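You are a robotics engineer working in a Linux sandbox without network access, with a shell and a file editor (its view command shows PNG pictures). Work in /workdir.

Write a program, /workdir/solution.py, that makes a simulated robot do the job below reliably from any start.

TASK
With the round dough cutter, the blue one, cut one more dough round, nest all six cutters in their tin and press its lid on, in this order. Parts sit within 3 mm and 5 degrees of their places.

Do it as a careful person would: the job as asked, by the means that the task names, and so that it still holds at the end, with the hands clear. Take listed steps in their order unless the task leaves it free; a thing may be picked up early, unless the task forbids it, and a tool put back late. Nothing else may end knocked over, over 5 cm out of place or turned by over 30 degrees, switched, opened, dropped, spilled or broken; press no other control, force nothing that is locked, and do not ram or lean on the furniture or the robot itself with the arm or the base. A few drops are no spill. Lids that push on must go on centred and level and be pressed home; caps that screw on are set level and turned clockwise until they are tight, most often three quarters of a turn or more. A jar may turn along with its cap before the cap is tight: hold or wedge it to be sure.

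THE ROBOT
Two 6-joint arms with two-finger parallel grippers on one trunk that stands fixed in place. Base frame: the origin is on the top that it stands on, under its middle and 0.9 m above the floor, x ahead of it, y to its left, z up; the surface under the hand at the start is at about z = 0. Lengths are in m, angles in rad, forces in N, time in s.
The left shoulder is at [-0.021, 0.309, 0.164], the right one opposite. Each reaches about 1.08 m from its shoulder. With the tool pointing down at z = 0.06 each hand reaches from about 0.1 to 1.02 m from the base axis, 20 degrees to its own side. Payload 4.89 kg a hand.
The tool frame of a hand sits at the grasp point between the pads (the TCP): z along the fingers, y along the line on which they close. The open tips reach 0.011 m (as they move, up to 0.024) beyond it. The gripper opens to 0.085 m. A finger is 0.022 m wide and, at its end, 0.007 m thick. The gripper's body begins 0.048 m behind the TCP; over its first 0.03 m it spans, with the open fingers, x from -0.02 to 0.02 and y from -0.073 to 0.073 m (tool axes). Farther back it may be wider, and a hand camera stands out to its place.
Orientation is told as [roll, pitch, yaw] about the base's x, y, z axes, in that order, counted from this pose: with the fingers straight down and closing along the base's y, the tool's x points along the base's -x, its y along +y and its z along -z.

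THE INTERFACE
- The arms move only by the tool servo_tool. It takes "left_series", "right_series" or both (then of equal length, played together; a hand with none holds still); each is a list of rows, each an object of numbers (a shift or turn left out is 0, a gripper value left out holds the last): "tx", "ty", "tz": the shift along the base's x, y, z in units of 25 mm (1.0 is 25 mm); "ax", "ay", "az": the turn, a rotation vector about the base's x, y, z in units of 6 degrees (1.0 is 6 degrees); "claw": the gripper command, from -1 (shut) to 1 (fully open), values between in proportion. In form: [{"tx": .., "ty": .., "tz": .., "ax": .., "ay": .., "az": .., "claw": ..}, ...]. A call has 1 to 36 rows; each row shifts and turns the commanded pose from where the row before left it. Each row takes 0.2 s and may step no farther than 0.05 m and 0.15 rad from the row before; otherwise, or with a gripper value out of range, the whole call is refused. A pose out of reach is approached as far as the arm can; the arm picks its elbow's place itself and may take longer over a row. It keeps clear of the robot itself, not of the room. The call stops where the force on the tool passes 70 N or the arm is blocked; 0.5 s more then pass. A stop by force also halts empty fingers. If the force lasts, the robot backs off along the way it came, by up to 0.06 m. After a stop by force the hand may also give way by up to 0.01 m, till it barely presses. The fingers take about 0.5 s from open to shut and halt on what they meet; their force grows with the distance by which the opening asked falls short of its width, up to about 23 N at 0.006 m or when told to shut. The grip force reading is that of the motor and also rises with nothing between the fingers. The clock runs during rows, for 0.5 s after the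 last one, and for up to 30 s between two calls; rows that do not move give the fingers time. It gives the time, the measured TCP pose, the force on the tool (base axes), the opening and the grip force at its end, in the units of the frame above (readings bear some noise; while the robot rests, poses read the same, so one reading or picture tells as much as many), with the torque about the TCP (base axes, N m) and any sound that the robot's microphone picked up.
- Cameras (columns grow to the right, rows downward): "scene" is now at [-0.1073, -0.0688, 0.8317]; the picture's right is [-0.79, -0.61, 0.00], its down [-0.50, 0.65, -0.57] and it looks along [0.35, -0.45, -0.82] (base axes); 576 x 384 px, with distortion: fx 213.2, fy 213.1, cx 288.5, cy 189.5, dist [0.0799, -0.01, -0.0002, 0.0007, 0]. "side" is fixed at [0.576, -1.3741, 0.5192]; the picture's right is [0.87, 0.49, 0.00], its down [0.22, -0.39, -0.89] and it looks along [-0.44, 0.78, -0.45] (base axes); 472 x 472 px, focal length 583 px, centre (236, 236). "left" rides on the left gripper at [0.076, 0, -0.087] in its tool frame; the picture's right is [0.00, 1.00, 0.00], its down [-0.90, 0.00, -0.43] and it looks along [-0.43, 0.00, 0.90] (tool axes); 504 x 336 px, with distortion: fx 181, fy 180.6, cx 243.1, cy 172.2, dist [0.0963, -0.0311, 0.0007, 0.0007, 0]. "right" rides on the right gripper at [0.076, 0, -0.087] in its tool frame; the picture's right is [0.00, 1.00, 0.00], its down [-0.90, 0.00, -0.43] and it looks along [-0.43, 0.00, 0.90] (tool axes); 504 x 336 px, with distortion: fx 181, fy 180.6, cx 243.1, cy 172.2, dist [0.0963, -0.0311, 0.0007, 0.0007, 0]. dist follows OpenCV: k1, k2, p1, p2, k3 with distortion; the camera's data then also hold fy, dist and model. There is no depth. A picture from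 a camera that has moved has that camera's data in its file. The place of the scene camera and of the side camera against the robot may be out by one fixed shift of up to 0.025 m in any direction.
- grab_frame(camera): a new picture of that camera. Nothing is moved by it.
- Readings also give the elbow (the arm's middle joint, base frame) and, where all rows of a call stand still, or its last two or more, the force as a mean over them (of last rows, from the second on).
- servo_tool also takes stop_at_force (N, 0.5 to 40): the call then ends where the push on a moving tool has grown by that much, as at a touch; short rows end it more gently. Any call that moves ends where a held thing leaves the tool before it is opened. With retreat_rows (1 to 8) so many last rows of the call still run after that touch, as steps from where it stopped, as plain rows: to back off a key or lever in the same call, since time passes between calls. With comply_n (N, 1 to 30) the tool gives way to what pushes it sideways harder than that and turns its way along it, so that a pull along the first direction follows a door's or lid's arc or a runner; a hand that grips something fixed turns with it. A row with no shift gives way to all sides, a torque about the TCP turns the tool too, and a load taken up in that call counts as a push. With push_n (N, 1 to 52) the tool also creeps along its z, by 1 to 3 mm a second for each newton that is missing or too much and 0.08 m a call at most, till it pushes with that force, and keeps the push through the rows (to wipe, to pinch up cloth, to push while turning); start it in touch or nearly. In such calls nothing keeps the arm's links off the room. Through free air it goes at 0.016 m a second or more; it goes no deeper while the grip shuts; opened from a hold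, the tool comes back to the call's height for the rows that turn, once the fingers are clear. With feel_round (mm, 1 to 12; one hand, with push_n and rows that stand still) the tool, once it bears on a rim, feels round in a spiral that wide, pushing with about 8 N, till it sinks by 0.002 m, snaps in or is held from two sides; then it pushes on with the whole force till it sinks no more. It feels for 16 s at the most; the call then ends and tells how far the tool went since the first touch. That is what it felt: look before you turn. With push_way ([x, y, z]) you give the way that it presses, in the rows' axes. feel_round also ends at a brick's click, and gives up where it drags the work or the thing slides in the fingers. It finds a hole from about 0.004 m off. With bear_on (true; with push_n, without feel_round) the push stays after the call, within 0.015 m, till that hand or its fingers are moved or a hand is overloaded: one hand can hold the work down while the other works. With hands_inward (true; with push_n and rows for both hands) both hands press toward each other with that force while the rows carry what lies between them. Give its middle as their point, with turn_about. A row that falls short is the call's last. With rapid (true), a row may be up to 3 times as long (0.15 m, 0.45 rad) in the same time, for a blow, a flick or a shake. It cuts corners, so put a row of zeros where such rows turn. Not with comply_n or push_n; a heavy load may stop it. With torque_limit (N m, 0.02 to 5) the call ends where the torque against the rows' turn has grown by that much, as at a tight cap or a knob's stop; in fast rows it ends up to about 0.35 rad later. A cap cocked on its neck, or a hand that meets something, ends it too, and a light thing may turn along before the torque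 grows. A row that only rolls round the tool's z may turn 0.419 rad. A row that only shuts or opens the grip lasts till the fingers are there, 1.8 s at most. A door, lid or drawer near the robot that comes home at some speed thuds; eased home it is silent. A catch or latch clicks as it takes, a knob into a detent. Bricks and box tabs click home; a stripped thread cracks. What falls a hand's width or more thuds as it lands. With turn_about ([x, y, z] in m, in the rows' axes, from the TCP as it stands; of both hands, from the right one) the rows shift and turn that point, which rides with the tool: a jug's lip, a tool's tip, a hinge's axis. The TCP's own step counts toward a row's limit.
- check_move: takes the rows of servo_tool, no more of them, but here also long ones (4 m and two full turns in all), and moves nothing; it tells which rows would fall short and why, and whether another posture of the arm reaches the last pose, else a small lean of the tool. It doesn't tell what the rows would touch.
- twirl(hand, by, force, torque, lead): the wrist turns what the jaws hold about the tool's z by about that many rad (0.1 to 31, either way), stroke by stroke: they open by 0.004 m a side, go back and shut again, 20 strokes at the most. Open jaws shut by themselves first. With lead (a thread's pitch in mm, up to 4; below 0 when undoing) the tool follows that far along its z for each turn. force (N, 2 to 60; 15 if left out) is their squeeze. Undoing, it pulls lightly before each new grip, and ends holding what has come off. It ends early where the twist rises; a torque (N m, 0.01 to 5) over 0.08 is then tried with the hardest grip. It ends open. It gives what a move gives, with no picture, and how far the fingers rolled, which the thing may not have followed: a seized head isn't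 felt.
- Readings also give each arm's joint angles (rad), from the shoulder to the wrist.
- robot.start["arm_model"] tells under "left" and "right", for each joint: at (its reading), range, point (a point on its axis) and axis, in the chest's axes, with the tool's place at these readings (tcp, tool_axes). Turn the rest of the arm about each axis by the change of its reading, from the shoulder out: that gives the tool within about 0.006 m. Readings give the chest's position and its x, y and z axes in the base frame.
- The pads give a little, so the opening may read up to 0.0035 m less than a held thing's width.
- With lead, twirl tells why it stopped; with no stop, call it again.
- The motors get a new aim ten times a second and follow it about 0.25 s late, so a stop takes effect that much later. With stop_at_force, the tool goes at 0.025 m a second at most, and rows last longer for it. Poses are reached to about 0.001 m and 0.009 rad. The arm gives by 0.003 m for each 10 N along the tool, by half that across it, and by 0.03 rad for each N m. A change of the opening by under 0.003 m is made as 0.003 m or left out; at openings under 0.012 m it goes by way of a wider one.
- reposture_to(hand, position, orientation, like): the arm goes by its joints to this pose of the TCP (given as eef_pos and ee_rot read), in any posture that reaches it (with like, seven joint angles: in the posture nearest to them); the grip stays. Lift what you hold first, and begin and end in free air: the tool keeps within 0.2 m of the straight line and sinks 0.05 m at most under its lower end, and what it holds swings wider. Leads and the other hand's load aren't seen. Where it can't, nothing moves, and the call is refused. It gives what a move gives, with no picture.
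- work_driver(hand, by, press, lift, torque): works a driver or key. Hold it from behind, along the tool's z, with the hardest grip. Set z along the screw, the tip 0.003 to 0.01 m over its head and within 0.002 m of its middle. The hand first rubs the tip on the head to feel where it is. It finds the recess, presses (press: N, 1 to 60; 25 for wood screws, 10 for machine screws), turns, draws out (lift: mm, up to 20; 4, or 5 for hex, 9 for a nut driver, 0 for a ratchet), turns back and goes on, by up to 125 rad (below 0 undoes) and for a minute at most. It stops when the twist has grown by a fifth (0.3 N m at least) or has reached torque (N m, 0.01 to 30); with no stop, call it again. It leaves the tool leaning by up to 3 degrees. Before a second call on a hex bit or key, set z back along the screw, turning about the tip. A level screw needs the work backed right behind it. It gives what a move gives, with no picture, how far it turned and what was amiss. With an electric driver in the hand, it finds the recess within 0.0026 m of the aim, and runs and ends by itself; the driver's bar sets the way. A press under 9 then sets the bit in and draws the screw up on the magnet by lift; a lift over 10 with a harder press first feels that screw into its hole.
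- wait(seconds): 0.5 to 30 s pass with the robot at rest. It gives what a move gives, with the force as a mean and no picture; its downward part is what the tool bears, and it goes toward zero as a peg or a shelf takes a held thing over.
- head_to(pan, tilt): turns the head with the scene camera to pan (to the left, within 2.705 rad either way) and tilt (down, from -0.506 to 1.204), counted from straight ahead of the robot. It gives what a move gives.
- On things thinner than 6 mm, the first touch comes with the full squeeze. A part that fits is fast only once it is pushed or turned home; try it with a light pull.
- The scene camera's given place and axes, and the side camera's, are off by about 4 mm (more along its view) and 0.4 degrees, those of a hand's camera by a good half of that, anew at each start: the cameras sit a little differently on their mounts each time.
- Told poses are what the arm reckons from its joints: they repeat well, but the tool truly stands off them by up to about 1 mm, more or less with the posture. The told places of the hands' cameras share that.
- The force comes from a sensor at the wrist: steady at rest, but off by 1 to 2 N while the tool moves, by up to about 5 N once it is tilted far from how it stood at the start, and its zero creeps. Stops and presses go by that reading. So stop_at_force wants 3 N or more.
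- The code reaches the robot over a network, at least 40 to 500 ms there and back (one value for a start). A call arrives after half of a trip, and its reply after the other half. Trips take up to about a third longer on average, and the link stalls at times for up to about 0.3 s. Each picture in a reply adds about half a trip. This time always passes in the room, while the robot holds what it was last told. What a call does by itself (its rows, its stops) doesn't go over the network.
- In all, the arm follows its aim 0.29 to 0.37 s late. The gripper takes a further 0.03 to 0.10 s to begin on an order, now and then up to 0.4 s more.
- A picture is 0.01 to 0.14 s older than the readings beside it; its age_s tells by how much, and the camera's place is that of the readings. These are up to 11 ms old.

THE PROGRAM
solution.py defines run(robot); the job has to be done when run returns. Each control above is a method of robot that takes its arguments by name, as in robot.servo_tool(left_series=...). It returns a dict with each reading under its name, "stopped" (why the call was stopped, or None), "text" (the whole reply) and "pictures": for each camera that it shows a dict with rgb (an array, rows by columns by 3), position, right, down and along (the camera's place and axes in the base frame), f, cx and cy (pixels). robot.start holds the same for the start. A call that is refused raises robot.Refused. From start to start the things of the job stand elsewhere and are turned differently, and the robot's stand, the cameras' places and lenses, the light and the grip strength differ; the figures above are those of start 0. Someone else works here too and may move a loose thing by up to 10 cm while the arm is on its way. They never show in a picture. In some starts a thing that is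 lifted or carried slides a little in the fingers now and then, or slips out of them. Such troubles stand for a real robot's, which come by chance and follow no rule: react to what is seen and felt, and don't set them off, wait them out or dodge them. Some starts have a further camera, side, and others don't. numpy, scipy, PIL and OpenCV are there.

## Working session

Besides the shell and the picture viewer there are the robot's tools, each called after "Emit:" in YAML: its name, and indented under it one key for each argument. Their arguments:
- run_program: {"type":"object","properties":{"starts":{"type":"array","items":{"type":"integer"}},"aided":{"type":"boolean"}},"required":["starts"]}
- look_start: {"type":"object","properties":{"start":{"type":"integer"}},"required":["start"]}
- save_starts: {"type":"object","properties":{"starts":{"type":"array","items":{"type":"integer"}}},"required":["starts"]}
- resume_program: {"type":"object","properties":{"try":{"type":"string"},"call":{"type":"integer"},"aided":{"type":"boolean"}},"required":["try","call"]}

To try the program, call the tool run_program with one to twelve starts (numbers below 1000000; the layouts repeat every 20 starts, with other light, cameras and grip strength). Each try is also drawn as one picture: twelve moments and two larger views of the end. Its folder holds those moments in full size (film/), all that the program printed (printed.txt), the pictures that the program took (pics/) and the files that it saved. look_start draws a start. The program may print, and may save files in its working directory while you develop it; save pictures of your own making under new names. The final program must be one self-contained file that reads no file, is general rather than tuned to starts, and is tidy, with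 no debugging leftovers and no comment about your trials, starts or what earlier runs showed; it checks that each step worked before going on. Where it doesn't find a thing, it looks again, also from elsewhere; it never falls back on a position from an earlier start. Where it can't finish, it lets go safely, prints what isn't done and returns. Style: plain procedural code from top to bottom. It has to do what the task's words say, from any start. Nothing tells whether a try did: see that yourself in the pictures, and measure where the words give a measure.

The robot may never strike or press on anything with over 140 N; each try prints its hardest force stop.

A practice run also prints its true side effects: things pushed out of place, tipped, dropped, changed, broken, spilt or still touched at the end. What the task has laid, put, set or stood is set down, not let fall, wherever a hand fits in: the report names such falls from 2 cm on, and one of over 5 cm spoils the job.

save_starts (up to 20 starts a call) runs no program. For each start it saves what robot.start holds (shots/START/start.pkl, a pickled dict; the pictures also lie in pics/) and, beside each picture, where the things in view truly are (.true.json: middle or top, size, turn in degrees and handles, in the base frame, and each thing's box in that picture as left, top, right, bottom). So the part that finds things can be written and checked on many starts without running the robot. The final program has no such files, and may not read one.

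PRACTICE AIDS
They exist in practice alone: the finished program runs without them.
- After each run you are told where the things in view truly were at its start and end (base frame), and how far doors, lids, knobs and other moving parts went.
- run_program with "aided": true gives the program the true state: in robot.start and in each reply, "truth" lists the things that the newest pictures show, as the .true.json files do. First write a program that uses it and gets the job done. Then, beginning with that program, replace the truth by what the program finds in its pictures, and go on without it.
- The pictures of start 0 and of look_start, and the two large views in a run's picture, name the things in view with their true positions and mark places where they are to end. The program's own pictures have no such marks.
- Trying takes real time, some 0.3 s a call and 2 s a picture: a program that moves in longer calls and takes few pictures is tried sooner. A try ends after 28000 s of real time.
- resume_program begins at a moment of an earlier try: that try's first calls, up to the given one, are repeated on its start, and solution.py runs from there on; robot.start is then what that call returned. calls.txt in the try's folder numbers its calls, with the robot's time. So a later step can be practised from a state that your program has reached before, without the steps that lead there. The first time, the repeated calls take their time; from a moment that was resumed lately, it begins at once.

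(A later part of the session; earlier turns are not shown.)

View /workdir/v/a.png

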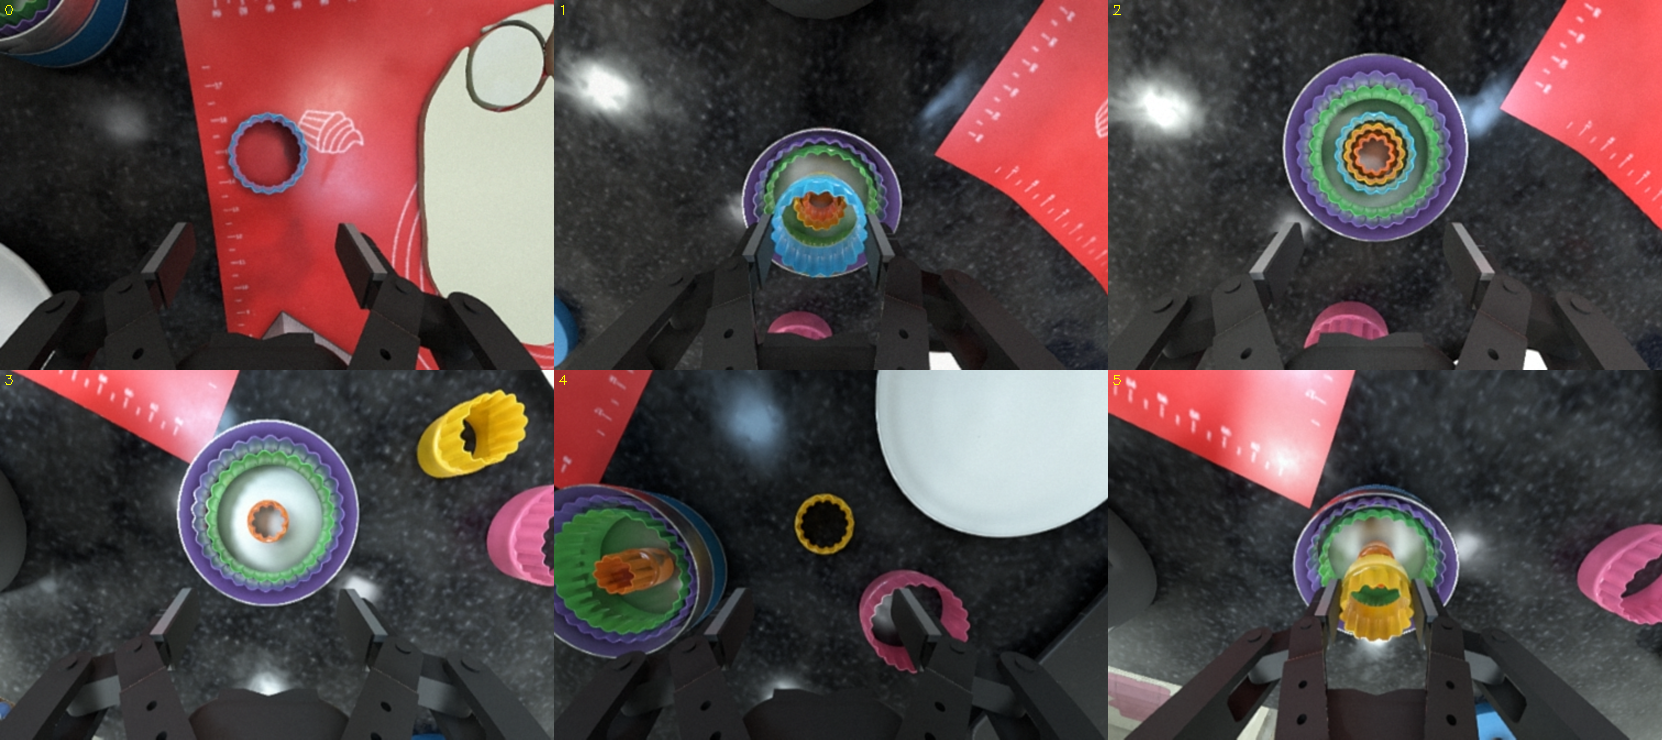

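```bash
cd /workdir && wc -l core.py && sed -n 1,420p core.py
```

```text
807 core.py
"""Cut one dough round with the blue cutter, nest the six cutters in their tin, press its lid on."""
import math
from types import SimpleNamespace

import cv2
import numpy as np
from scipy.spatial.transform import Rotation as Rot

DEG = math.pi / 180

# ---------------------------------------------------------------- the robot and the things

BASE = {"left": np.array([0.06, 0.42]), "right": np.array([0.06, -0.42])}  # first joint axes
CAMERA_OFFSET = np.array([-0.076, 0, 0.087])  # from the TCP, for a hand that points down
FULLY_OPEN = 0.085

HEIGHT = 0.034  # of every cutter: a plain lower half and a narrower, fluted upper half
TIN_R, TIN_TOP, TIN_FLOOR = 0.0605, 0.043, 0.004
LID_R, LID_TOP, LID_HUE, KNOB_WIDTH = 0.0655, 0.010, 207, 0.0275
DOUGH_TOP, MAT_TOP = 0.008, 0.001
CARRY = 0.049  # height of a carried thing's foot: just over the tin's rim
GRID = 0.002  # cell size of plan views

# In the order of nesting. hold: height of the fingertips over the foot; held: opening when
# gripped; release: height of the fingertips when it is let go in the tin. The two widest are
# pinched by their wall. Only the two smallest leave room for fingers between them and the next.
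CUTTERS = {
    "giant": SimpleNamespace(r=0.0555, hue=262, span=28, hold=0.022, held=0.0035, release=0.0445),
    "wide": SimpleNamespace(r=0.0475, hue=122, span=38, hold=0.021, held=0.0035, release=0.0395),
    "tiny": SimpleNamespace(r=0.0165, hue=20, span=12, hold=0.010, held=0.032, release=0.0145),
    "small": SimpleNamespace(r=0.0235, hue=44, span=13, hold=0.012, held=0.046, release=0.0165),
    "round": SimpleNamespace(r=0.0305, hue=197, span=24, hold=0.021, held=0.056, release=0.0395),
    "large": SimpleNamespace(r=0.0395, hue=336, span=15, hold=0.021, held=0.074, release=0.0395),
}

# Places from which a hand camera surveys the counter, and the middle of that arm's work area.
LOOKOUTS = {"left": [(0.36, -0.27), (0.32, -0.12), (0.33, -0.40), (0.45, -0.15)],
            "right": [(0.17, -0.78), (0.02, -0.74), (0.30, -0.56), (0.12, -1.0), (0.33, -0.85), (0.33, -0.3)]}

now = SimpleNamespace(robot=None, reply=None, camera_shift={}, places={}, nested=[])


class GiveUp(Exception):
    """The job cannot be finished; the message tells what is not done."""


# ---------------------------------------------------------------- moving

def rotation(yaw, lean):
    return Rot.from_euler("ZY", [yaw, lean])


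def wrap(angle):
    return (angle + math.pi) % (2 * math.pi) - math.pi


def heading(angle):
    return np.array([math.cos(angle), math.sin(angle)])


def polar(hand, point):
    """Azimuth and distance of a point from that arm's first joint."""
    x, y = np.asarray(point)[:2] - BASE[hand]
    return math.atan2(y, x), math.hypot(x, y)


def pose(hand):
    return np.array(now.reply[hand + "_eef_pos"]), Rot.from_euler("xyz", now.reply[hand + "_ee_rot"])


def width(hand):
    return now.reply[hand + "_width"]


def tip_reach(opening):
    """How far the fingertips stand beyond the TCP at this opening."""
    return math.sqrt(0.0575 ** 2 - (opening / 2 - 0.0057) ** 2) - 0.033


def tcp_for(xy, z, yaw, lean, opening):
    """The TCP that puts the point between the fingertips at xy, z."""
    return np.array([*xy, z]) + rotation(yaw, lean).apply([0, 0, tip_reach(opening)])


def lean_for(*points):
    """Close to its own base, the right hand reaches the counter only if it leans outward."""
    nearest = min(polar("right", p)[1] for p in points)
    return float(np.clip((0.25 - nearest) * 250, 0, 25)) * DEG


def row(shift=(0, 0, 0), turn=(0, 0, 0), opening=None):
    values = [*(np.asarray(shift) / 0.025), *(np.asarray(turn) / (6 * DEG))]
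    result = dict(zip(("tx", "ty", "tz", "ax", "ay", "az"), map(float, values)))
    if opening is not None:
        result["claw"] = float(np.clip(2 * opening / FULLY_OPEN - 1, -1, 1))
    return result


def play(hand, rows, **options):
    """Runs the rows and returns why they were stopped, or an empty string."""
    for first in range(0, len(rows), 36):
        now.reply = now.robot.servo_tool(**{hand + "_series": rows[first:first + 36]}, **options)
        if now.reply["stopped"]:
            return now.reply["stopped"]
    return ""


def rows_to(hand, target, yaw, lean, opening, pace):
    """Rows from the measured pose to the target, on an arc round the arm's base."""
    place, turn = pose(hand)
    yaw_now, lean_now, _ = turn.as_euler("ZYX")
    (azimuth_now, distance_now), (azimuth, distance) = polar(hand, place), polar(hand, target)
    first = np.array([azimuth_now, distance_now, place[2], wrap(yaw_now - azimuth_now), lean_now])
    change = np.array([azimuth, distance, target[2], wrap(yaw - azimuth), lean]) - first
    length = math.hypot(change[0] * max(distance, distance_now), change[1], change[2])
    count = max(1, math.ceil(length / pace), math.ceil(math.hypot(change[0] + change[3], change[4]) / pace / 3.5))
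    rows = []
    for k in range(1, count + 1):
        a, d, z, relative_yaw, tilt = first + change * k / count
        next_place, next_turn = np.array([*(BASE[hand] + d * heading(a)), z]), rotation(a + relative_yaw, tilt)
        rows.append(row(next_place - place, (next_turn * turn.inv()).as_rotvec(), opening))
        place, turn = next_place, next_turn
    return rows


def go(hand, target, yaw, lean, opening=None, pace=0.035, tolerance=0.002):
    """Moves through free air and tells whether the hand got there."""
    for _ in range(4):
        stopped = play(hand, rows_to(hand, target, yaw, lean, opening, pace))
        place, turn = pose(hand)
        miss = np.linalg.norm(place - target) + max(0, (turn * rotation(yaw, lean).inv()).magnitude() - 0.02)
        if miss < tolerance or (stopped and "left the tool" not in stopped):
            break
    return miss < max(tolerance, 0.003)


def reaches(hand, target, yaw, lean):
    answer = now.robot.check_move(**{hand + "_series": rows_to(hand, target, yaw, lean, None, 0.1)})
    return "fall short" not in answer["text"]


def feel(hand, target, yaw, lean, force=6):
    """Moves slowly until it arrives or touches something; returns the distance that is left."""
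    play(hand, rows_to(hand, target, yaw, lean, None, 0.02), stop_at_force=force)
    return float(np.linalg.norm(pose(hand)[0] - target))


def rise(hand, z):
    """Straight up to at least this height of the TCP."""
    place, turn = pose(hand)
    yaw, lean, _ = turn.as_euler("ZYX")
    return place[2] > z - 0.002 or go(hand, np.array([*place[:2], z]), yaw, lean, pace=0.02)


def grip(hand, opening):
    play(hand, [row(opening=opening), row()])


def holds(hand, held):
    return max(0.0015, held - 0.0075) < width(hand) < held + 0.006


def park(hand):
    """Out of the other arm's way. This also turns the right shoulder away from the mat."""
    azimuth = -135 * DEG if hand == "right" else -50 * DEG
    rise(hand, 0.12)
    go(hand, np.array([*(BASE[hand] + 0.45 * heading(azimuth)), 0.3]), azimuth, 0, tolerance=0.02)


# ---------------------------------------------------------------- seeing

def look(hand):
    """A picture from the hand's camera, with the camera's place corrected."""
    pic = dict(now.robot.grab_frame(camera=hand)["pictures"][hand])
    pic["position"] = np.array(pic["position"]) + pose(hand)[1].apply(now.camera_shift[hand])
    pic["hsv"] = cv2.split(cv2.cvtColor(pic["rgb"].astype(np.float32) / 255, cv2.COLOR_RGB2HSV))
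    return pic


def project(pic, points):
    """Pixels of base-frame points; those that the lens cannot show land outside the picture."""
    p = (points - pic["position"]) @ np.array([pic["right"], pic["down"], pic["along"]]).T
    depth = np.maximum(p[..., 2], 1e-4)
    x, y = p[..., 0] / depth, p[..., 1] / depth
    k1, k2, p1, p2, k3 = pic.get("dist", np.zeros(5))
    rr = x * x + y * y
    gain = 1 + rr * (k1 + rr * (k2 + rr * k3))
    u = pic["f"] * (x * gain + 2 * p1 * x * y + p2 * (rr + 2 * x * x)) + pic["cx"]
    v = pic.get("fy", pic["f"]) * (y * gain + p1 * (rr + 2 * y * y) + 2 * p2 * x * y) + pic["cy"]
    return np.where((rr < 3)[..., None], np.stack([u, v], -1), -99).astype(np.float32)


def sample(pic, image, xy, z):
    """The image's values at an array of places on the level z."""
    points = np.concatenate([xy, np.full(xy.shape[:-1] + (1,), z)], -1)
    return cv2.remap(image, project(pic, points), None, cv2.INTER_LINEAR)


def grid(centre, half):
    steps = np.arange(-round(half / GRID), round(half / GRID) + 1) * GRID
    return np.stack(np.meshgrid(centre[0] + steps, centre[1] + steps, indexing="ij"), -1)


def rays(count):
    return np.array([heading(2 * math.pi * k / count) for k in range(count)])


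def ramp(x, low, high):
    return np.clip((x - low) / (high - low), 0, 1).astype(np.float32)


def hue_window(pic, hue, span):
    return ramp(np.abs((pic["hsv"][0] - hue + 180) % 360 - 180), span + 4, span - 4)


def hue_mask(pic, hue, span):
    _, s, v = pic["hsv"]
    return hue_window(pic, hue, span) * ramp(s, 0.2, 0.35) * ramp(s * v, 0.06, 0.12)


def colour_mask(pic, name):
    if name == "lid":
        return hue_mask(pic, LID_HUE, 20)
    return hue_mask(pic, CUTTERS[name].hue, CUTTERS[name].span)


def whiteness(pic):
    return pic["rgb"].min(2).astype(np.float32) / 255


def band_mean(plan, inner, outer):
    """Mean of a plan view over a ring-shaped band round each of its cells."""
    r = np.linalg.norm(grid((0, 0), outer + GRID), axis=-1)
    kernel = ramp(r, inner - GRID / 2, inner + GRID / 2) * ramp(r, outer + GRID / 2, outer - GRID / 2)
    return cv2.filter2D(plan, -1, kernel / kernel.sum(), borderType=cv2.BORDER_CONSTANT)


def cutter_scores(pic, name, xy):
    """An upright cutter has its colour all round at three levels, and none beyond its wall.

    From straight above the wall may mirror the ground, so the top edge alone counts too."""
    mask, r = colour_mask(pic, name), CUTTERS[name].r
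    levels = ((0.008, r - 0.001), (0.017, r - 0.001), (0.031, r - 0.004))
    plans = [sample(pic, mask, xy, z) for z, _ in levels]
    wall = np.mean([band_mean(plan, r - 0.001, r + 0.001) for plan, (_, r) in zip(plans, levels)], 0)
    edge = band_mean(sample(pic, cv2.dilate(mask, np.ones((3, 3))), xy, HEIGHT), r - 0.0045, r - 0.0025)
    return np.maximum(wall, 0.45 * edge + 0.5 * wall) - band_mean(np.min(plans, 0), r + 0.005, r + 0.012)


def lid_scores(pic, xy):
    plan = sample(pic, colour_mask(pic, "lid"), xy, LID_TOP)
    return band_mean(plan, 0.035, LID_R - 0.003) - band_mean(plan, LID_R + 0.005, LID_R + 0.012)


def tin_scores(pic, xy):
    """The tin has a bright rim all round that falls off outward, and is not blue inside."""
    white = whiteness(pic)
    plan = np.log(sample(pic, white, xy, TIN_TOP) + 0.15)
    seen = cv2.erode(sample(pic, np.ones_like(white), xy, TIN_TOP), np.ones((5, 5)))
    gx, gy = cv2.Sobel(plan, -1, 0, 1, scale=0.25), cv2.Sobel(plan, -1, 1, 0, scale=0.25)
    score = np.zeros_like(plan)
    for u in rays(48):
        fall = ramp(-(gx * u[0] + gy * u[1]) - np.abs(gx * u[1] - gy * u[0]), 0.05, 0.25) * seen
        shift = np.round(u * TIN_R / GRID).astype(int)
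        score += np.roll(cv2.dilate(fall, np.ones((3, 3))), -shift, (0, 1)) / 48
    blue = sample(pic, colour_mask(pic, "lid"), xy, TIN_TOP)
    return cv2.blur(score, (3, 3)) - band_mean(blue, 0.02, TIN_R - 0.01)


def spot(pic, name, near, within):
    """The likeliest place of a thing near a point, and a score that goes up to 1."""
    xy = grid(near, within + 0.08)
    if name == "tin":
        scores = tin_scores(pic, xy)
    elif name == "lid":
        scores = lid_scores(pic, xy)
    else:
        scores = cutter_scores(pic, name, xy)
    scores[np.linalg.norm(xy - near, axis=-1) > within] = -1
    best = np.unravel_index(np.argmax(scores), scores.shape)
    return xy[best], float(scores[best])


def fit_circle(pic, feature, centre, z, radius, spans, tolerance):
    """The level circle along which a feature falls outward: centre, radius and the share found."""
    outward, centre = rays(180), np.array(centre, float)
    basis = np.c_[outward, np.ones(len(outward))]
    for span in spans:
        r = radius + np.arange(-span - 0.001, span + 0.001, 0.0002)
        profiles = sample(pic, feature, centre + outward[:, None] * r[:, None], z)
        fall = -np.diff(cv2.GaussianBlur(profiles, (0, 0), 3, sigmaY=0.1), axis=1)[:, 4:-4]
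        edge = r[4 + fall.argmax(1)] + 0.0001
        clear = fall.max(1) > max(0.002, 0.2 * np.median(fall.max(1)))
        fit = np.array([0, 0, np.median(edge)])
        for scale in (4, 3, 2, 1.5, 1.5, 1.5):
            weight = clear * np.maximum(0, 1 - ((edge - basis @ fit) / (scale * tolerance)) ** 2)
            fit = np.linalg.lstsq(basis * weight[:, None], edge * weight, rcond=None)[0]
        share = float(np.mean(clear & (np.abs(edge - basis @ fit) < tolerance)))
        if share < 0.2:
            break
        centre, radius = centre + fit[:2], fit[2]
    return centre, radius, share


def measure(pic, name, near):
    """The exact centre of a thing that stands upright under the camera, else None."""
    if name == "tin":
        feature, z, radius, tolerance = whiteness(pic), TIN_TOP, TIN_R, 0.001
    elif name == "lid":
        feature, z, radius, tolerance = colour_mask(pic, name), LID_TOP, LID_R + 0.001, 0.001
    else:
        feature, z, radius, tolerance = colour_mask(pic, name), HEIGHT, CUTTERS[name].r * 0.955, 0.002
    fits = [fit_circle(pic, feature, start, z, radius, (0.004, 0.003, 0.003), tolerance)
            for start in (near, *(near + 0.004 * rays(6)))]
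    centre, found, share = max(fits, key=lambda fit: fit[2])
    return centre if share > 0.6 and abs(found - radius) < 0.001 + 0.07 * radius else None


def nest_offset(pic, name, tin):
    """How far a cutter that stands on the tin's floor is off the tin's middle, else None."""
    cutter, top = CUTTERS[name], HEIGHT + TIN_FLOOR
    h, s, v = pic["hsv"]
    feature = (v * (0.6 + s * np.cos((h - cutter.hue) * DEG))).astype(np.float32)
    radius, near, spans = cutter.r - 0.003, tin, (0.005, 0.004, 0.003)
    if name == "tiny" and "small" in now.nested:
        spans = (0.003, 0.003, 0.003)
    elif cutter.r < 0.035:
        near = spot(pic, name, tin, 0.045 - cutter.r)[0]
    centre, found, share = fit_circle(pic, feature, near, top, radius, spans, 0.002)
    coloured = sample(pic, hue_window(pic, cutter.hue, cutter.span + 12) * ramp(s, 0.1, 0.2),
                      centre + (found - 0.0015) * rays(72)[None], top).mean()
    return centre - tin if share > 0.8 and coloured > 0.6 and abs(found - radius) < 0.0015 + 0.03 * radius else None


# ---------------------------------------------------------------- finding things

def view_yaw(hand, xy):
    """The hand keeps away from the right arm's base and from what stands farther back."""
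    if hand == "left":
        return 0.0
    azimuth, distance = polar(hand, xy)
    return azimuth - 90 * DEG if distance > 0.27 else azimuth


def hover(hand, xy, z=0.075, yaw=None):
    """Puts the hand's camera straight over xy and takes a picture."""
    yaw, lean = view_yaw(hand, xy) if yaw is None else yaw, 15 * DEG
    target = np.array([*(xy - rotation(yaw, lean).apply(CAMERA_OFFSET)[:2]), z])
    rise(hand, 0.078)
    go(hand, target, yaw, lean, FULLY_OPEN, tolerance=0.004)
    return look(hand)


def examine(hand, name, near):
    """Follows a thing from where it was last seen. Returns its exact centre, or None."""
    for _ in range(4):
        pic = hover(hand, near)
        found, score = spot(pic, name, near, 0.13)
        if score < 0.3:
            return None
        if np.linalg.norm(found - near) < 0.007:
            return measure(pic, name, found)
        near = found
    return None


def find(hand, name):
    """The exact centre of an upright thing: near its last place, else wherever a survey shows it."""
    centre = examine(hand, name, now.places[name]) if name in now.places else None
    for lookout in LOOKOUTS[hand]:
        if centre is not None:
            break
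        found, score = spot(hover(hand, np.array(lookout), 0.25), name, np.array(lookout), 0.3)
        if score > 0.55:
            centre = examine(hand, name, found)
    if centre is not None:
        now.places[name] = centre
    return centre


def survey():
    """Rough places of the tin, the lid and the cutters, from high up."""
    best = {name: 0.55 for name in ("tin", "lid", *CUTTERS) if name not in now.places}
    for lookout in LOOKOUTS["right"]:
        pic = hover("right", np.array(lookout), 0.25)
        for name in best:
            found, score = spot(pic, name, np.array(lookout), 0.35)
            if score > best[name]:
                now.places[name], best[name] = found, score
        if min(best.values()) > 0.7:
            break


def calibrate_camera():
    """The right camera's mounting error shows as opposite shifts in views from opposite sides."""
    for name in ("lid", "large", "wide", "lid"):
        centre = find("right", name)
        if centre is None or polar("right", centre)[1] < 0.3:
            continue
        first_turn = pose("right")[1]
        yaw = view_yaw("right", centre)
        pic = hover("right", centre, yaw=yaw + math.pi)
        other = measure(pic, name, spot(pic, name, centre, 0.02)[0])
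        if other is not None and np.linalg.norm(other - centre) < 0.014:
            now.camera_shift["right"] = first_turn.inv().apply([*((other - centre) / 2), 0])
            return
    raise GiveUp("the hand camera could not be checked, so no cutter is nested and the lid is not on")


# ---------------------------------------------------------------- cutting

def clearance(mask):
    return cv2.distanceTransform(mask.astype(np.uint8), cv2.DIST_L2, cv2.DIST_MASK_PRECISE) * GRID


def opened(mask, radius):
    """The part of a mask that discs of this radius cover."""
    return clearance(clearance(mask) < radius) <= radius
```

```bash
cd /workdir && sed -n 420,900p core.py
```

```text
def map_board():
    """A plan of the mat: room on whole dough, room on bare mat, and distance from cut rounds."""
    for lookout in LOOKOUTS["left"]:
        pic = hover("left", np.array(lookout), 0.25)
        xy = grid(lookout, 0.42)
        rgb = pic["rgb"].astype(np.float32)
        redness = sample(pic, (rgb[..., 0] - rgb[..., 1]) / (rgb[..., 0] + rgb[..., 1] + 10), xy, DOUGH_TOP)
        light = sample(pic, rgb.min(2), xy, DOUGH_TOP)
        red = (redness > 0.15) & (sample(pic, hue_window(pic, 0, 14), xy, DOUGH_TOP) > 0.5)
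        count, labels, stats, _ = cv2.connectedComponentsWithStats(opened(~opened(~red, 0.008), 0.01).astype(np.uint8))
        if count < 2:
            continue
        bare = labels == 1 + np.argmax(stats[1:, cv2.CC_STAT_AREA])
        mat = cv2.fillConvexPoly(np.zeros(bare.shape, np.uint8), cv2.convexHull(cv2.findNonZero(bare.astype(np.uint8))), 1) > 0
        groove = light < 0.85 * cv2.morphologyEx(light, cv2.MORPH_CLOSE, np.ones((5, 5)))
        blue = sample(pic, colour_mask(pic, "round"), xy, DOUGH_TOP) > 0.3
        pale = mat & (redness < 0.15) & (light > 60) & ~groove & ~blue
        room = clearance(pale)
        if room.max() > 0.045:
            lumps = opened(pale, 0.02) & ~opened(pale, 0.036)
            place, score = spot(pic, "round", np.array(lookout), 0.3)
            if score > 0.55:
                now.places["round"] = place
            return SimpleNamespace(xy=xy, pale=pale, room=room, bare=clearance(bare), from_lumps=clearance(~opened(lumps, 0.01)))
    raise GiveUp("no dough was found, so nothing is cut or nested")


def at(board, plan, point):
    i, j = np.clip(np.round((point - board.xy[0, 0]) / GRID).astype(int), 0, len(plan) - 1)
    return plan[i, j]


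def best_cell(board, merit):
    return board.xy[np.unravel_index(np.argmax(merit), merit.shape)]


def dough_around(pic, centre, inner, outer):
    """The share of the directions in which a band round the centre shows nothing but dough."""
    band = centre + rays(72)[:, None] * np.arange(inner, outer, 0.001)[:, None]
    rgb = sample(pic, pic["rgb"], band, DOUGH_TOP).astype(np.float32)
    redness = (rgb[..., 0] - rgb[..., 1]) / (rgb[..., 0] + rgb[..., 1] + 10)
    return float(np.mean(((np.abs(redness) < 0.15) & (rgb.min(2) > 50)).all(1)))


def side_for(board, centre, sides=(90, 100, 80, 110, 70, 120, 60, 50, 40)):
    """The side from which the left hand reaches the place, and neither hand meets an older round."""
    def merit(side):
        camera, far_finger = centre + 0.115 * heading(side), centre - 0.1 * heading(side)
        return min(0.03, at(board, board.from_lumps, camera), at(board, board.from_lumps, far_finger))
    choices = sorted((degrees * DEG for degrees in sides), key=merit, reverse=True)
    return next((side for side in choices if reaches("left", *slanted(centre, 0, side))), choices[0])


def slanted(centre, foot, side):
    """The pose in which the left hand holds the blue cutter, leaving its top open for a finger."""
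    return np.array([*centre, foot + 0.033]), side - math.pi, -50 * DEG


def take_slanted(centre, foot, side):
    rise("left", 0.12)
    go("left", *slanted(centre, 0.09, side), FULLY_OPEN)
    if go("left", *slanted(centre, foot + 0.05, side)) and spot(look("left"), "round", centre, 0.008)[1] > 0.3:
        if feel("left", *slanted(centre, foot, side)) < 0.003:
            grip("left", 0)
            if holds("left", 0.060):
                return True
    grip("left", FULLY_OPEN)
    rise("left", 0.12)
    return False


def carry_slanted(centre, side):
    """Lifts the blue cutter just clear of the dough and takes it there; tells if it is still held."""
    rise("left", 0.056)
    return holds("left", 0.060) and go("left", *slanted(centre, 0.023, side), pace=0.025) and holds("left", 0.060)


def finger_pose(centre, side, back, z):
    """A pose of the open right hand; with back = 0, its near finger is over the blue cutter."""
    return np.array([*(centre - (0.054 + back) * heading(side)), z]), side - 90 * DEG, 0


def finger_in(centre, side):
    """Lowers one right finger through the blue cutter to just over the dough."""
    go("right", *finger_pose(centre, side, 0.06, 0.27), FULLY_OPEN, tolerance=0.01)
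    go("right", *finger_pose(centre, side, 0.046, 0.066))
    return (feel("right", *finger_pose(centre, side, 0, 0.066), force=5) < 0.003
            and feel("right", *finger_pose(centre, side, 0, 0.0215), force=5) < 0.004)


def finger_out(centre, side):
    rise("right", 0.071)
    go("right", *finger_pose(centre, side, 0.066, 0.08))
    rise("right", 0.27)
    park("right")


def press_through(centre, side):
    """Presses the held cutter down until the mat stops it; tells if it went the dough's depth."""
    for force in (18, 26):
        feel("left", *slanted(centre, -0.007, side), force=force)
        if pose("left")[0][2] < slanted(centre, MAT_TOP, side)[0][2] + 0.0005:
            return True
    return False


def set_down_slanted(board):
    """Stands the blue cutter on bare mat where the right hand reaches it well."""
    distance = np.linalg.norm(board.xy - BASE["right"], axis=-1)
    wanted = BASE["right"] + 0.28 * heading(-17 * DEG)
    merit = 10 * np.minimum(board.bare, 0.055) + 10 * np.minimum(distance, 0.26) - np.linalg.norm(board.xy - wanted, axis=-1)
    centre = best_cell(board, merit)
    side = side_for(board, centre)
    if carry_slanted(centre, side):
        feel("left", *slanted(centre, MAT_TOP - 0.001, side), force=4)
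    now.places["round"] = pose("left")[0][:2]
    grip("left", FULLY_OPEN)
    rise("left", 0.12)


def round_is_cut(centre):
    """A groove runs all round the place, and the round lies inside it."""
    pic = hover("left", centre)
    green = pic["rgb"][..., 1].astype(np.float32) / 255
    found, radius, share = fit_circle(pic, green, centre, DOUGH_TOP, 0.029, (0.007, 0.004, 0.003), 0.0012)
    mat_shows = dough_around(pic, found, radius - 0.001, radius + 0.004)
    return share > 0.6 and abs(radius - 0.029) < 0.004 and dough_around(pic, found, 0.005, 0.02) > 0.6


def cut_round():
    """The left hand presses the cutter; a right finger keeps the round down as it is drawn out."""
    park("right")
    board = map_board()
    for _ in range(6):
        centre = find("left", "round")
        if centre is None:
            break
        pic = look("left")
        foot = DOUGH_TOP if dough_around(pic, centre, 0.004, 0.016) > 0.5 else MAT_TOP
        in_place = (foot == DOUGH_TOP and dough_around(pic, centre, 0.0372, 0.039) > 0.95
                    and dough_around(pic, centre, 0.002, 0.02) > 0.95)
        side = side_for(board, centre)
        if not take_slanted(centre, foot, side):
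            continue
        if not in_place:
            centre = best_cell(board, 10 * np.minimum(board.room, 0.06) - np.linalg.norm(board.xy - (0.2, 0), axis=-1))
            side = side_for(board, centre)
            if not carry_slanted(centre, side):
                now.places["round"] = pose("left")[0][:2]
                grip("left", FULLY_OPEN)
                continue
            feel("left", *slanted(centre, DOUGH_TOP + 0.002, side), force=4)
        now.places["round"] = centre
        if not (finger_in(centre, side) and holds("left", 0.060)):
            finger_out(centre, side)
            grip("left", FULLY_OPEN)
            continue
        through = press_through(centre, side)
        go("left", *slanted(centre, 0.019, side), pace=0.008)
        finger_out(centre, side)
        set_down_slanted(board)
        done = round_is_cut(centre)
        park("left")
        if done:
            return
        break
    raise GiveUp("no round is cut, no cutter is nested and the lid is not on")


# ---------------------------------------------------------------- nesting

def wall_offset(name):
    """How far from its middle a cutter is gripped: the two widest are pinched by their wall."""
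    return CUTTERS[name].r - 0.0043 if 2 * CUTTERS[name].r > FULLY_OPEN else 0.0


def cutter_pose(name, centre, tips, yaw, lean):
    """The right hand's pose on a cutter at this centre, with the fingertips at this height."""
    point = centre + wall_offset(name) * heading(yaw + 90 * DEG)
    return tcp_for(point, tips, yaw, lean, CUTTERS[name].held), yaw, lean


def tin_yaw(name):
    azimuth, _ = polar("right", now.places["tin"])
    return azimuth - 90 * DEG if wall_offset(name) else view_yaw("right", now.places["tin"])


def grasp_yaws(name, centre):
    """Yaws at which the hand reaches the cutter, those with room for the fingers first."""
    azimuth, _ = polar("right", centre)
    radii = {"tin": TIN_R, "lid": LID_R, **{other: cutter.r for other, cutter in CUTTERS.items()}}
    others = [(place, radii[other]) for other, place in now.places.items() if other != name and other not in now.nested]
    choices = []
    for degrees in (-90, -60, -120, -30, 0, -150, 30, 60, 90):
        yaw = azimuth + degrees * DEG
        across = heading(yaw + 90 * DEG)
        fingers = [centre + sign * (CUTTERS[name].r + 0.014) * across for sign in ((1,) if wall_offset(name) else (1, -1))]
        room = min(np.linalg.norm(finger - place) - radius for finger in fingers for place, radius in others)
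        reached = polar("right", centre + wall_offset(name) * across)[1] > 0.26 or (degrees == 0 and not wall_offset(name))
        choices.append((not reached, -min(room, 0.024), len(choices), yaw))
    return [choice[-1] for choice in sorted(choices)]


def take_cutter(name, centre, foot, yaw, lean, spare):
    """Grips a cutter, coming down with the fingers this much wider than it; tells if it is held."""
    cutter = CUTTERS[name]
    opening = 0.02 if wall_offset(name) else min(FULLY_OPEN, 2 * cutter.r + spare)
    if go("right", *cutter_pose(name, centre, 0.052, yaw, lean), opening, tolerance=0.0007):
        if feel("right", *cutter_pose(name, centre, foot + cutter.hold, yaw, lean)) < 0.003:
            grip("right", 0)
            if holds("right", cutter.held):
                return True
            grip("right", opening)
    rise("right", 0.078)
    return False


def let_go(name):
    """Opens only a little, for the next cutter is near, and leaves straight up."""
    grip("right", width("right") + (0.01 if wall_offset(name) else 0.006))
    rise("right", 0.078)


def lower_into_tin(name, yaw, lean):
    """Lowers the held cutter to its place; tells whether nothing was in its way."""
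    tips = CUTTERS[name].release + (0.011 * math.sin(lean) if CUTTERS[name].release > HEIGHT else 0)
    return feel("right", *cutter_pose(name, now.places["tin"], tips, yaw, lean), force=5) < 0.010


def tin_is_there():
    pic = look("right")
    centre, _, share = fit_circle(pic, whiteness(pic), now.places["tin"], TIN_TOP, TIN_R, (0.004, 0.003), 0.001)
    return share > 0.3 and np.linalg.norm(centre - now.places["tin"]) < 0.005


def put_in_tin(name, centre, attempt):
    """Fetches a cutter that stands outside the tin and puts it in."""
    cutter, tin = CUTTERS[name], now.places["tin"]
    pic = look("right")
    for other in now.places:
        if other not in (name, "tin", *now.nested):
            found, score = spot(pic, other, centre, 0.16)
            if score > 0.7:
                now.places[other] = found
    foot = DOUGH_TOP if name == "round" and dough_around(pic, centre, 0.039, 0.043) > 0.5 else 0.0
    yaw = grasp_yaws(name, centre)[attempt % 3]
    lean = 0.0 if wall_offset(name) else lean_for(centre, tin)
    if not take_cutter(name, centre, foot, yaw, lean, 0.014):
        return
    high = CARRY + cutter.hold
    go("right", *cutter_pose(name, centre, high, yaw, lean), pace=0.02)
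    if holds("right", cutter.held):
        go("right", *cutter_pose(name, tin, high, tin_yaw(name), lean), pace=0.03, tolerance=0.0007)
    if not holds("right", cutter.held):
        return
    if tin_is_there() and lower_into_tin(name, tin_yaw(name), lean):
        now.places[name] = tin
    else:
        go("right", *cutter_pose(name, tin, high, tin_yaw(name), lean))
        go("right", *cutter_pose(name, centre, high, yaw, lean), pace=0.03)
        feel("right", *cutter_pose(name, centre, foot + cutter.hold, yaw, lean), force=4)
    let_go(name)


def nudge(name, offset, extra):
    """Pushes one of the two widest cutters to the tin's middle with shut fingers, from inside."""
    tin, way = now.places["tin"], -offset / np.linalg.norm(offset)
    yaw = polar("right", tin)[0]
    along = Rot.from_euler("z", -yaw).apply([*way, 0])[:2]
    corner = np.sign(along) * [0.011, 0.0075]
    inner = CUTTERS[name].r - 0.005 + extra
    stroke = math.sqrt(inner ** 2 - corner @ corner + (corner @ along) ** 2) - corner @ along
    start, end = tin + (stroke - np.linalg.norm(offset) - 0.007) * way, tin + stroke * way
    lean = lean_for(end)
    if go("right", tcp_for(start, 0.052, yaw, lean, 0), yaw, lean, 0.0, tolerance=0.0007):
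        if feel("right", tcp_for(start, 0.031, yaw, lean, 0), yaw, lean) < 0.003:
            feel("right", tcp_for(end, 0.031, yaw, lean, 0), yaw, lean)
            go("right", tcp_for(start, 0.031, yaw, lean, 0), yaw, lean)
    rise("right", 0.078)


def regrip(name, offset):
    """Takes one of the two smallest cutters again inside the tin and stands it in the middle."""
    tin = now.places["tin"]
    yaw, lean = tin_yaw(name), lean_for(tin, tin + offset)
    if take_cutter(name, tin + offset, TIN_FLOOR, yaw, lean, 0.006):
        go("right", *cutter_pose(name, tin, CUTTERS[name].release + 0.003, yaw, lean), pace=0.01, tolerance=0.0007)
        lower_into_tin(name, yaw, lean)
        let_go(name)


def inspect_tin():
    """Measures the tin anew and returns the picture of it from above."""
    if find("right", "tin") is None:
        raise GiveUp("the tin was not found")
    return look("right")


def nest(name):
    """Gets one cutter to the middle of the tin, and looks after each move at what came of it."""
    offset, fetches, corrections = None, 0, 0
    while True:
        if offset is None:
            centre = find("right", name) if fetches < 6 else None
            if centre is None:
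                raise GiveUp(f"the {name} cutter is not in the tin")
            put_in_tin(name, centre, fetches)
            fetches += 1
        elif np.linalg.norm(offset) < 0.0017 or corrections == 4 or name in ("round", "large"):
            now.nested.append(name)
            return
        else:
            if wall_offset(name):
                nudge(name, offset, 0.0005 * corrections)
            else:
                regrip(name, offset)
            corrections += 1
        offset = nest_offset(inspect_tin(), name, now.places["tin"])


# ---------------------------------------------------------------- the lid

def knob_pose(centre, foot, yaw, lean):
    return tcp_for(centre, foot + 0.017, yaw, lean, KNOB_WIDTH), yaw, lean


def take_lid(centre, yaw, lean):
    if go("right", *knob_pose(centre, 0.038, yaw, lean), 0.05, tolerance=0.0007):
        if feel("right", *knob_pose(centre, 0, yaw, lean)) < 0.003:
            grip("right", 0)
            if holds("right", KNOB_WIDTH):
                return True
            grip("right", 0.05)
    rise("right", 0.078)
    return False


def press_home():
    """Pushes harder and harder until the lid is heard to snap on."""
    for force in (15, 25, 35, 45, 52):
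        play("right", [row()] * 8, push_n=force)
        if any(line.startswith("heard") and "snap" in line for line in now.reply["text"].splitlines()):
            return True
    return False


def close_tin():
    for _ in range(6):
        centre = find("right", "lid")
        if centre is None:
            break
        tin = now.places["tin"]
        yaw, over_tin, lean = view_yaw("right", centre), view_yaw("right", tin), lean_for(centre, tin)
        if not take_lid(centre, yaw, lean):
            continue
        go("right", *knob_pose(centre, CARRY, yaw, lean), pace=0.02)
        if holds("right", KNOB_WIDTH):
            go("right", *knob_pose(tin, CARRY, over_tin, lean), pace=0.03, tolerance=0.0007)
        if not holds("right", KNOB_WIDTH):
            continue
        feel("right", *knob_pose(tin, 0.023, over_tin, lean), force=8)
        snapped = "snap" in now.reply["text"] or press_home()
        grip("right", 0.05)
        rise("right", 0.13)
        if snapped:
            return
        break
    raise GiveUp("the lid is not pressed home")


# ---------------------------------------------------------------- the job

def run(robot):
    now.robot, now.reply = robot, robot.start
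    now.camera_shift, now.places, now.nested = {"left": np.zeros(3), "right": np.zeros(3)}, {}, []
    try:
        cut_round()
        survey()
        calibrate_camera()
        inspect_tin()
        for name in CUTTERS:
            nest(name)
        close_tin()
        print("Done: a round is cut, the six cutters are nested and the lid is on.")
    except (GiveUp, robot.Refused) as reason:
        print("Not finished:", reason)
    rise("right", 0.2)
```

```bash
cd /workdir && cat dbg.py mk.sh pp.py tb.py mv.py; ls runs
```

```text
# ======== practice wrapper
import pickle as _pk, sys as _sys, traceback as _tb
_run = run
_G = SimpleNamespace(n=0, truth={}, pics=[], log=[], calls=0)
def _log(*a): _G.log.append('[%d c%d p%d] ' % (now.reply['clock'], _G.calls, _G.n) + ' '.join(str(x) for x in a))
def _fmt(x):
    if isinstance(x, np.ndarray): return str(np.round(x, 4).tolist())
    if isinstance(x, float): return '%.4f' % x
    if isinstance(x, tuple): return '(' + ','.join(_fmt(i) for i in x) + ')'
    if isinstance(x, (dict, SimpleNamespace)): return '.'
    return str(x)
def _wrap(name):
    f = globals()[name]
    def g(*a, **k):
        r = f(*a, **k)
        extra = ''
        if name in ('measure', 'nest_offset') and r is not None:
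            key = {'tin': 'cutter tin', 'lid': 'cutter tin lid'}.get(a[1], a[1] + ' dough cutter')
            if key in _G.truth:
                t = np.array(_G.truth[key]['centre'][:2])
                if name == 'nest_offset': t = t - _G.truth['cutter tin']['centre'][:2]
                extra = 'err %s' % ((r - t) * 1e3).round(1).tolist()
        if name in ('feel',): extra = 'F %s z %s' % (now.reply[a[0] + '_force'], now.reply[a[0] + '_eef_pos'][2])
        if name in ('holds',): extra = 'w %s' % width(a[0])
        if name == 'go' and r: return r
        _log(name, *[_fmt(x) for x in a if not isinstance(x, (dict, SimpleNamespace)) and np.ndim(x) < 2], '->', _fmt(r), extra)
        return r
    globals()[name] = g
for _n in _WRAP:
    if _n in globals(): _wrap(_n)
class _Proxy:
    def __init__(s, r): s.r = r; s.start = r.start; s.Refused = r.Refused
    def __getattr__(s, k):
        f = getattr(s.r, k)
        def g(**kw):
            r = f(**kw); _G.calls += 1
            if r.get('truth'): _G.truth.update({t['name']: t for t in r['truth']})
            if k == 'grab_frame':
                _G.n += 1
                _G.pics.append(dict(pic=r['pictures'][kw['camera']], truth=r.get('truth'), cam=kw['camera'], shift=now.camera_shift[kw['camera']], call=_G.calls,
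                                    last={a: b for a, b in now.reply.items() if a not in ('pictures', 'truth', 'arm_model')}))
            else:
                if r.get('stopped'): _log('STOP', r['stopped'][:110])
                for l in r['text'].split('\n'):
                    if l.startswith('heard'): _log(l)
            return r
        return g
def run(robot):
    try:
        _run(_Proxy(robot))
    except Exception:
        print(_tb.format_exc()[-900:])
    finally:
        _pk.dump(_G.pics, open('pics.pkl', 'wb')); open('log.txt', 'w').write('\n'.join(_G.log) + '\n')
#!/bin/bash
cd /workdir
(cat core.py; echo "_WRAP='go feel holds spot measure nest_offset fit_circle dough_around side_for take_slanted carry_slanted finger_in press_through round_is_cut take_cutter tin_is_there put_in_tin nudge regrip nest calibrate_camera take_lid press_home'.split()"; cat dbg.py; [ -n "$1" ] && cat $1) > solution.py
python3 -c "import ast;ast.parse(open('solution.py').read())"
import pickle,sys,numpy as np
from mont import mont
def pics(run): return pickle.load(open(f'runs/{run}/pics.pkl','rb'))
def show(run,ns,cols=3,scale=1.0,crop=None):
    P=pics(run);ims=[]
    for n in ns:
        im=P[n-1]['pic']['rgb'][:,:,::-1]
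        if crop: im=im[crop[0]:crop[1],crop[2]:crop[3]]
        ims.append(im.copy())
    mont(ims,'v/a.png',cols,scale,[f'p{n}' for n in ns])
if __name__=='__main__':
    crop=(20,270,110,390) if sys.argv[3].endswith('c') else None
    show(sys.argv[1],[int(a) for a in sys.argv[4:]],int(sys.argv[2]),float(sys.argv[3].rstrip('c')),crop)
import core,pickle,numpy as np,cv2
from core import *
def prep(p):
    p=dict(p);p['position']=np.array(p['position']);p['hsv']=cv2.split(cv2.cvtColor(p['rgb'].astype(np.float32)/255,cv2.COLOR_RGB2HSV));return p
def KEY(n): return {'tin':'cutter tin','lid':'cutter tin lid'}.get(n,n+' dough cutter')
import sys
from pp import *
for run in sys.argv[1:]:
    last={}
    for k,p in enumerate(pics(run),1):
        for t in p['truth'] or []:
            n=t['name']
            if 'cutter' in n or n in('dough round',): continue
            v=np.array(t.get('own_corners') or t['centre'])
            if n in last and np.abs(v-last[n][1]).max()>0.004: print(run,n,'between p%d and p%d (call %d)'%(last[n][0],k,p['call']),(v-last[n][1]).round(3).tolist(),p['last'][p['cam']+'_eef_pos'])
            last[n]=(k,v)
002_start1
003_start0
004_start0
005_start0
006_start0
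006_start3
006_start7
006_start8
007_start1
008_start1
009_start0
010_start0
011_start0
012_start0
013_start4
014_start1
014_start13
014_start18
014_start2
014_start25
014_start4
015_start0
015_start2
016_start2
017_start13
017_start15
017_start18
017_start2
017_start25
017_start4
```

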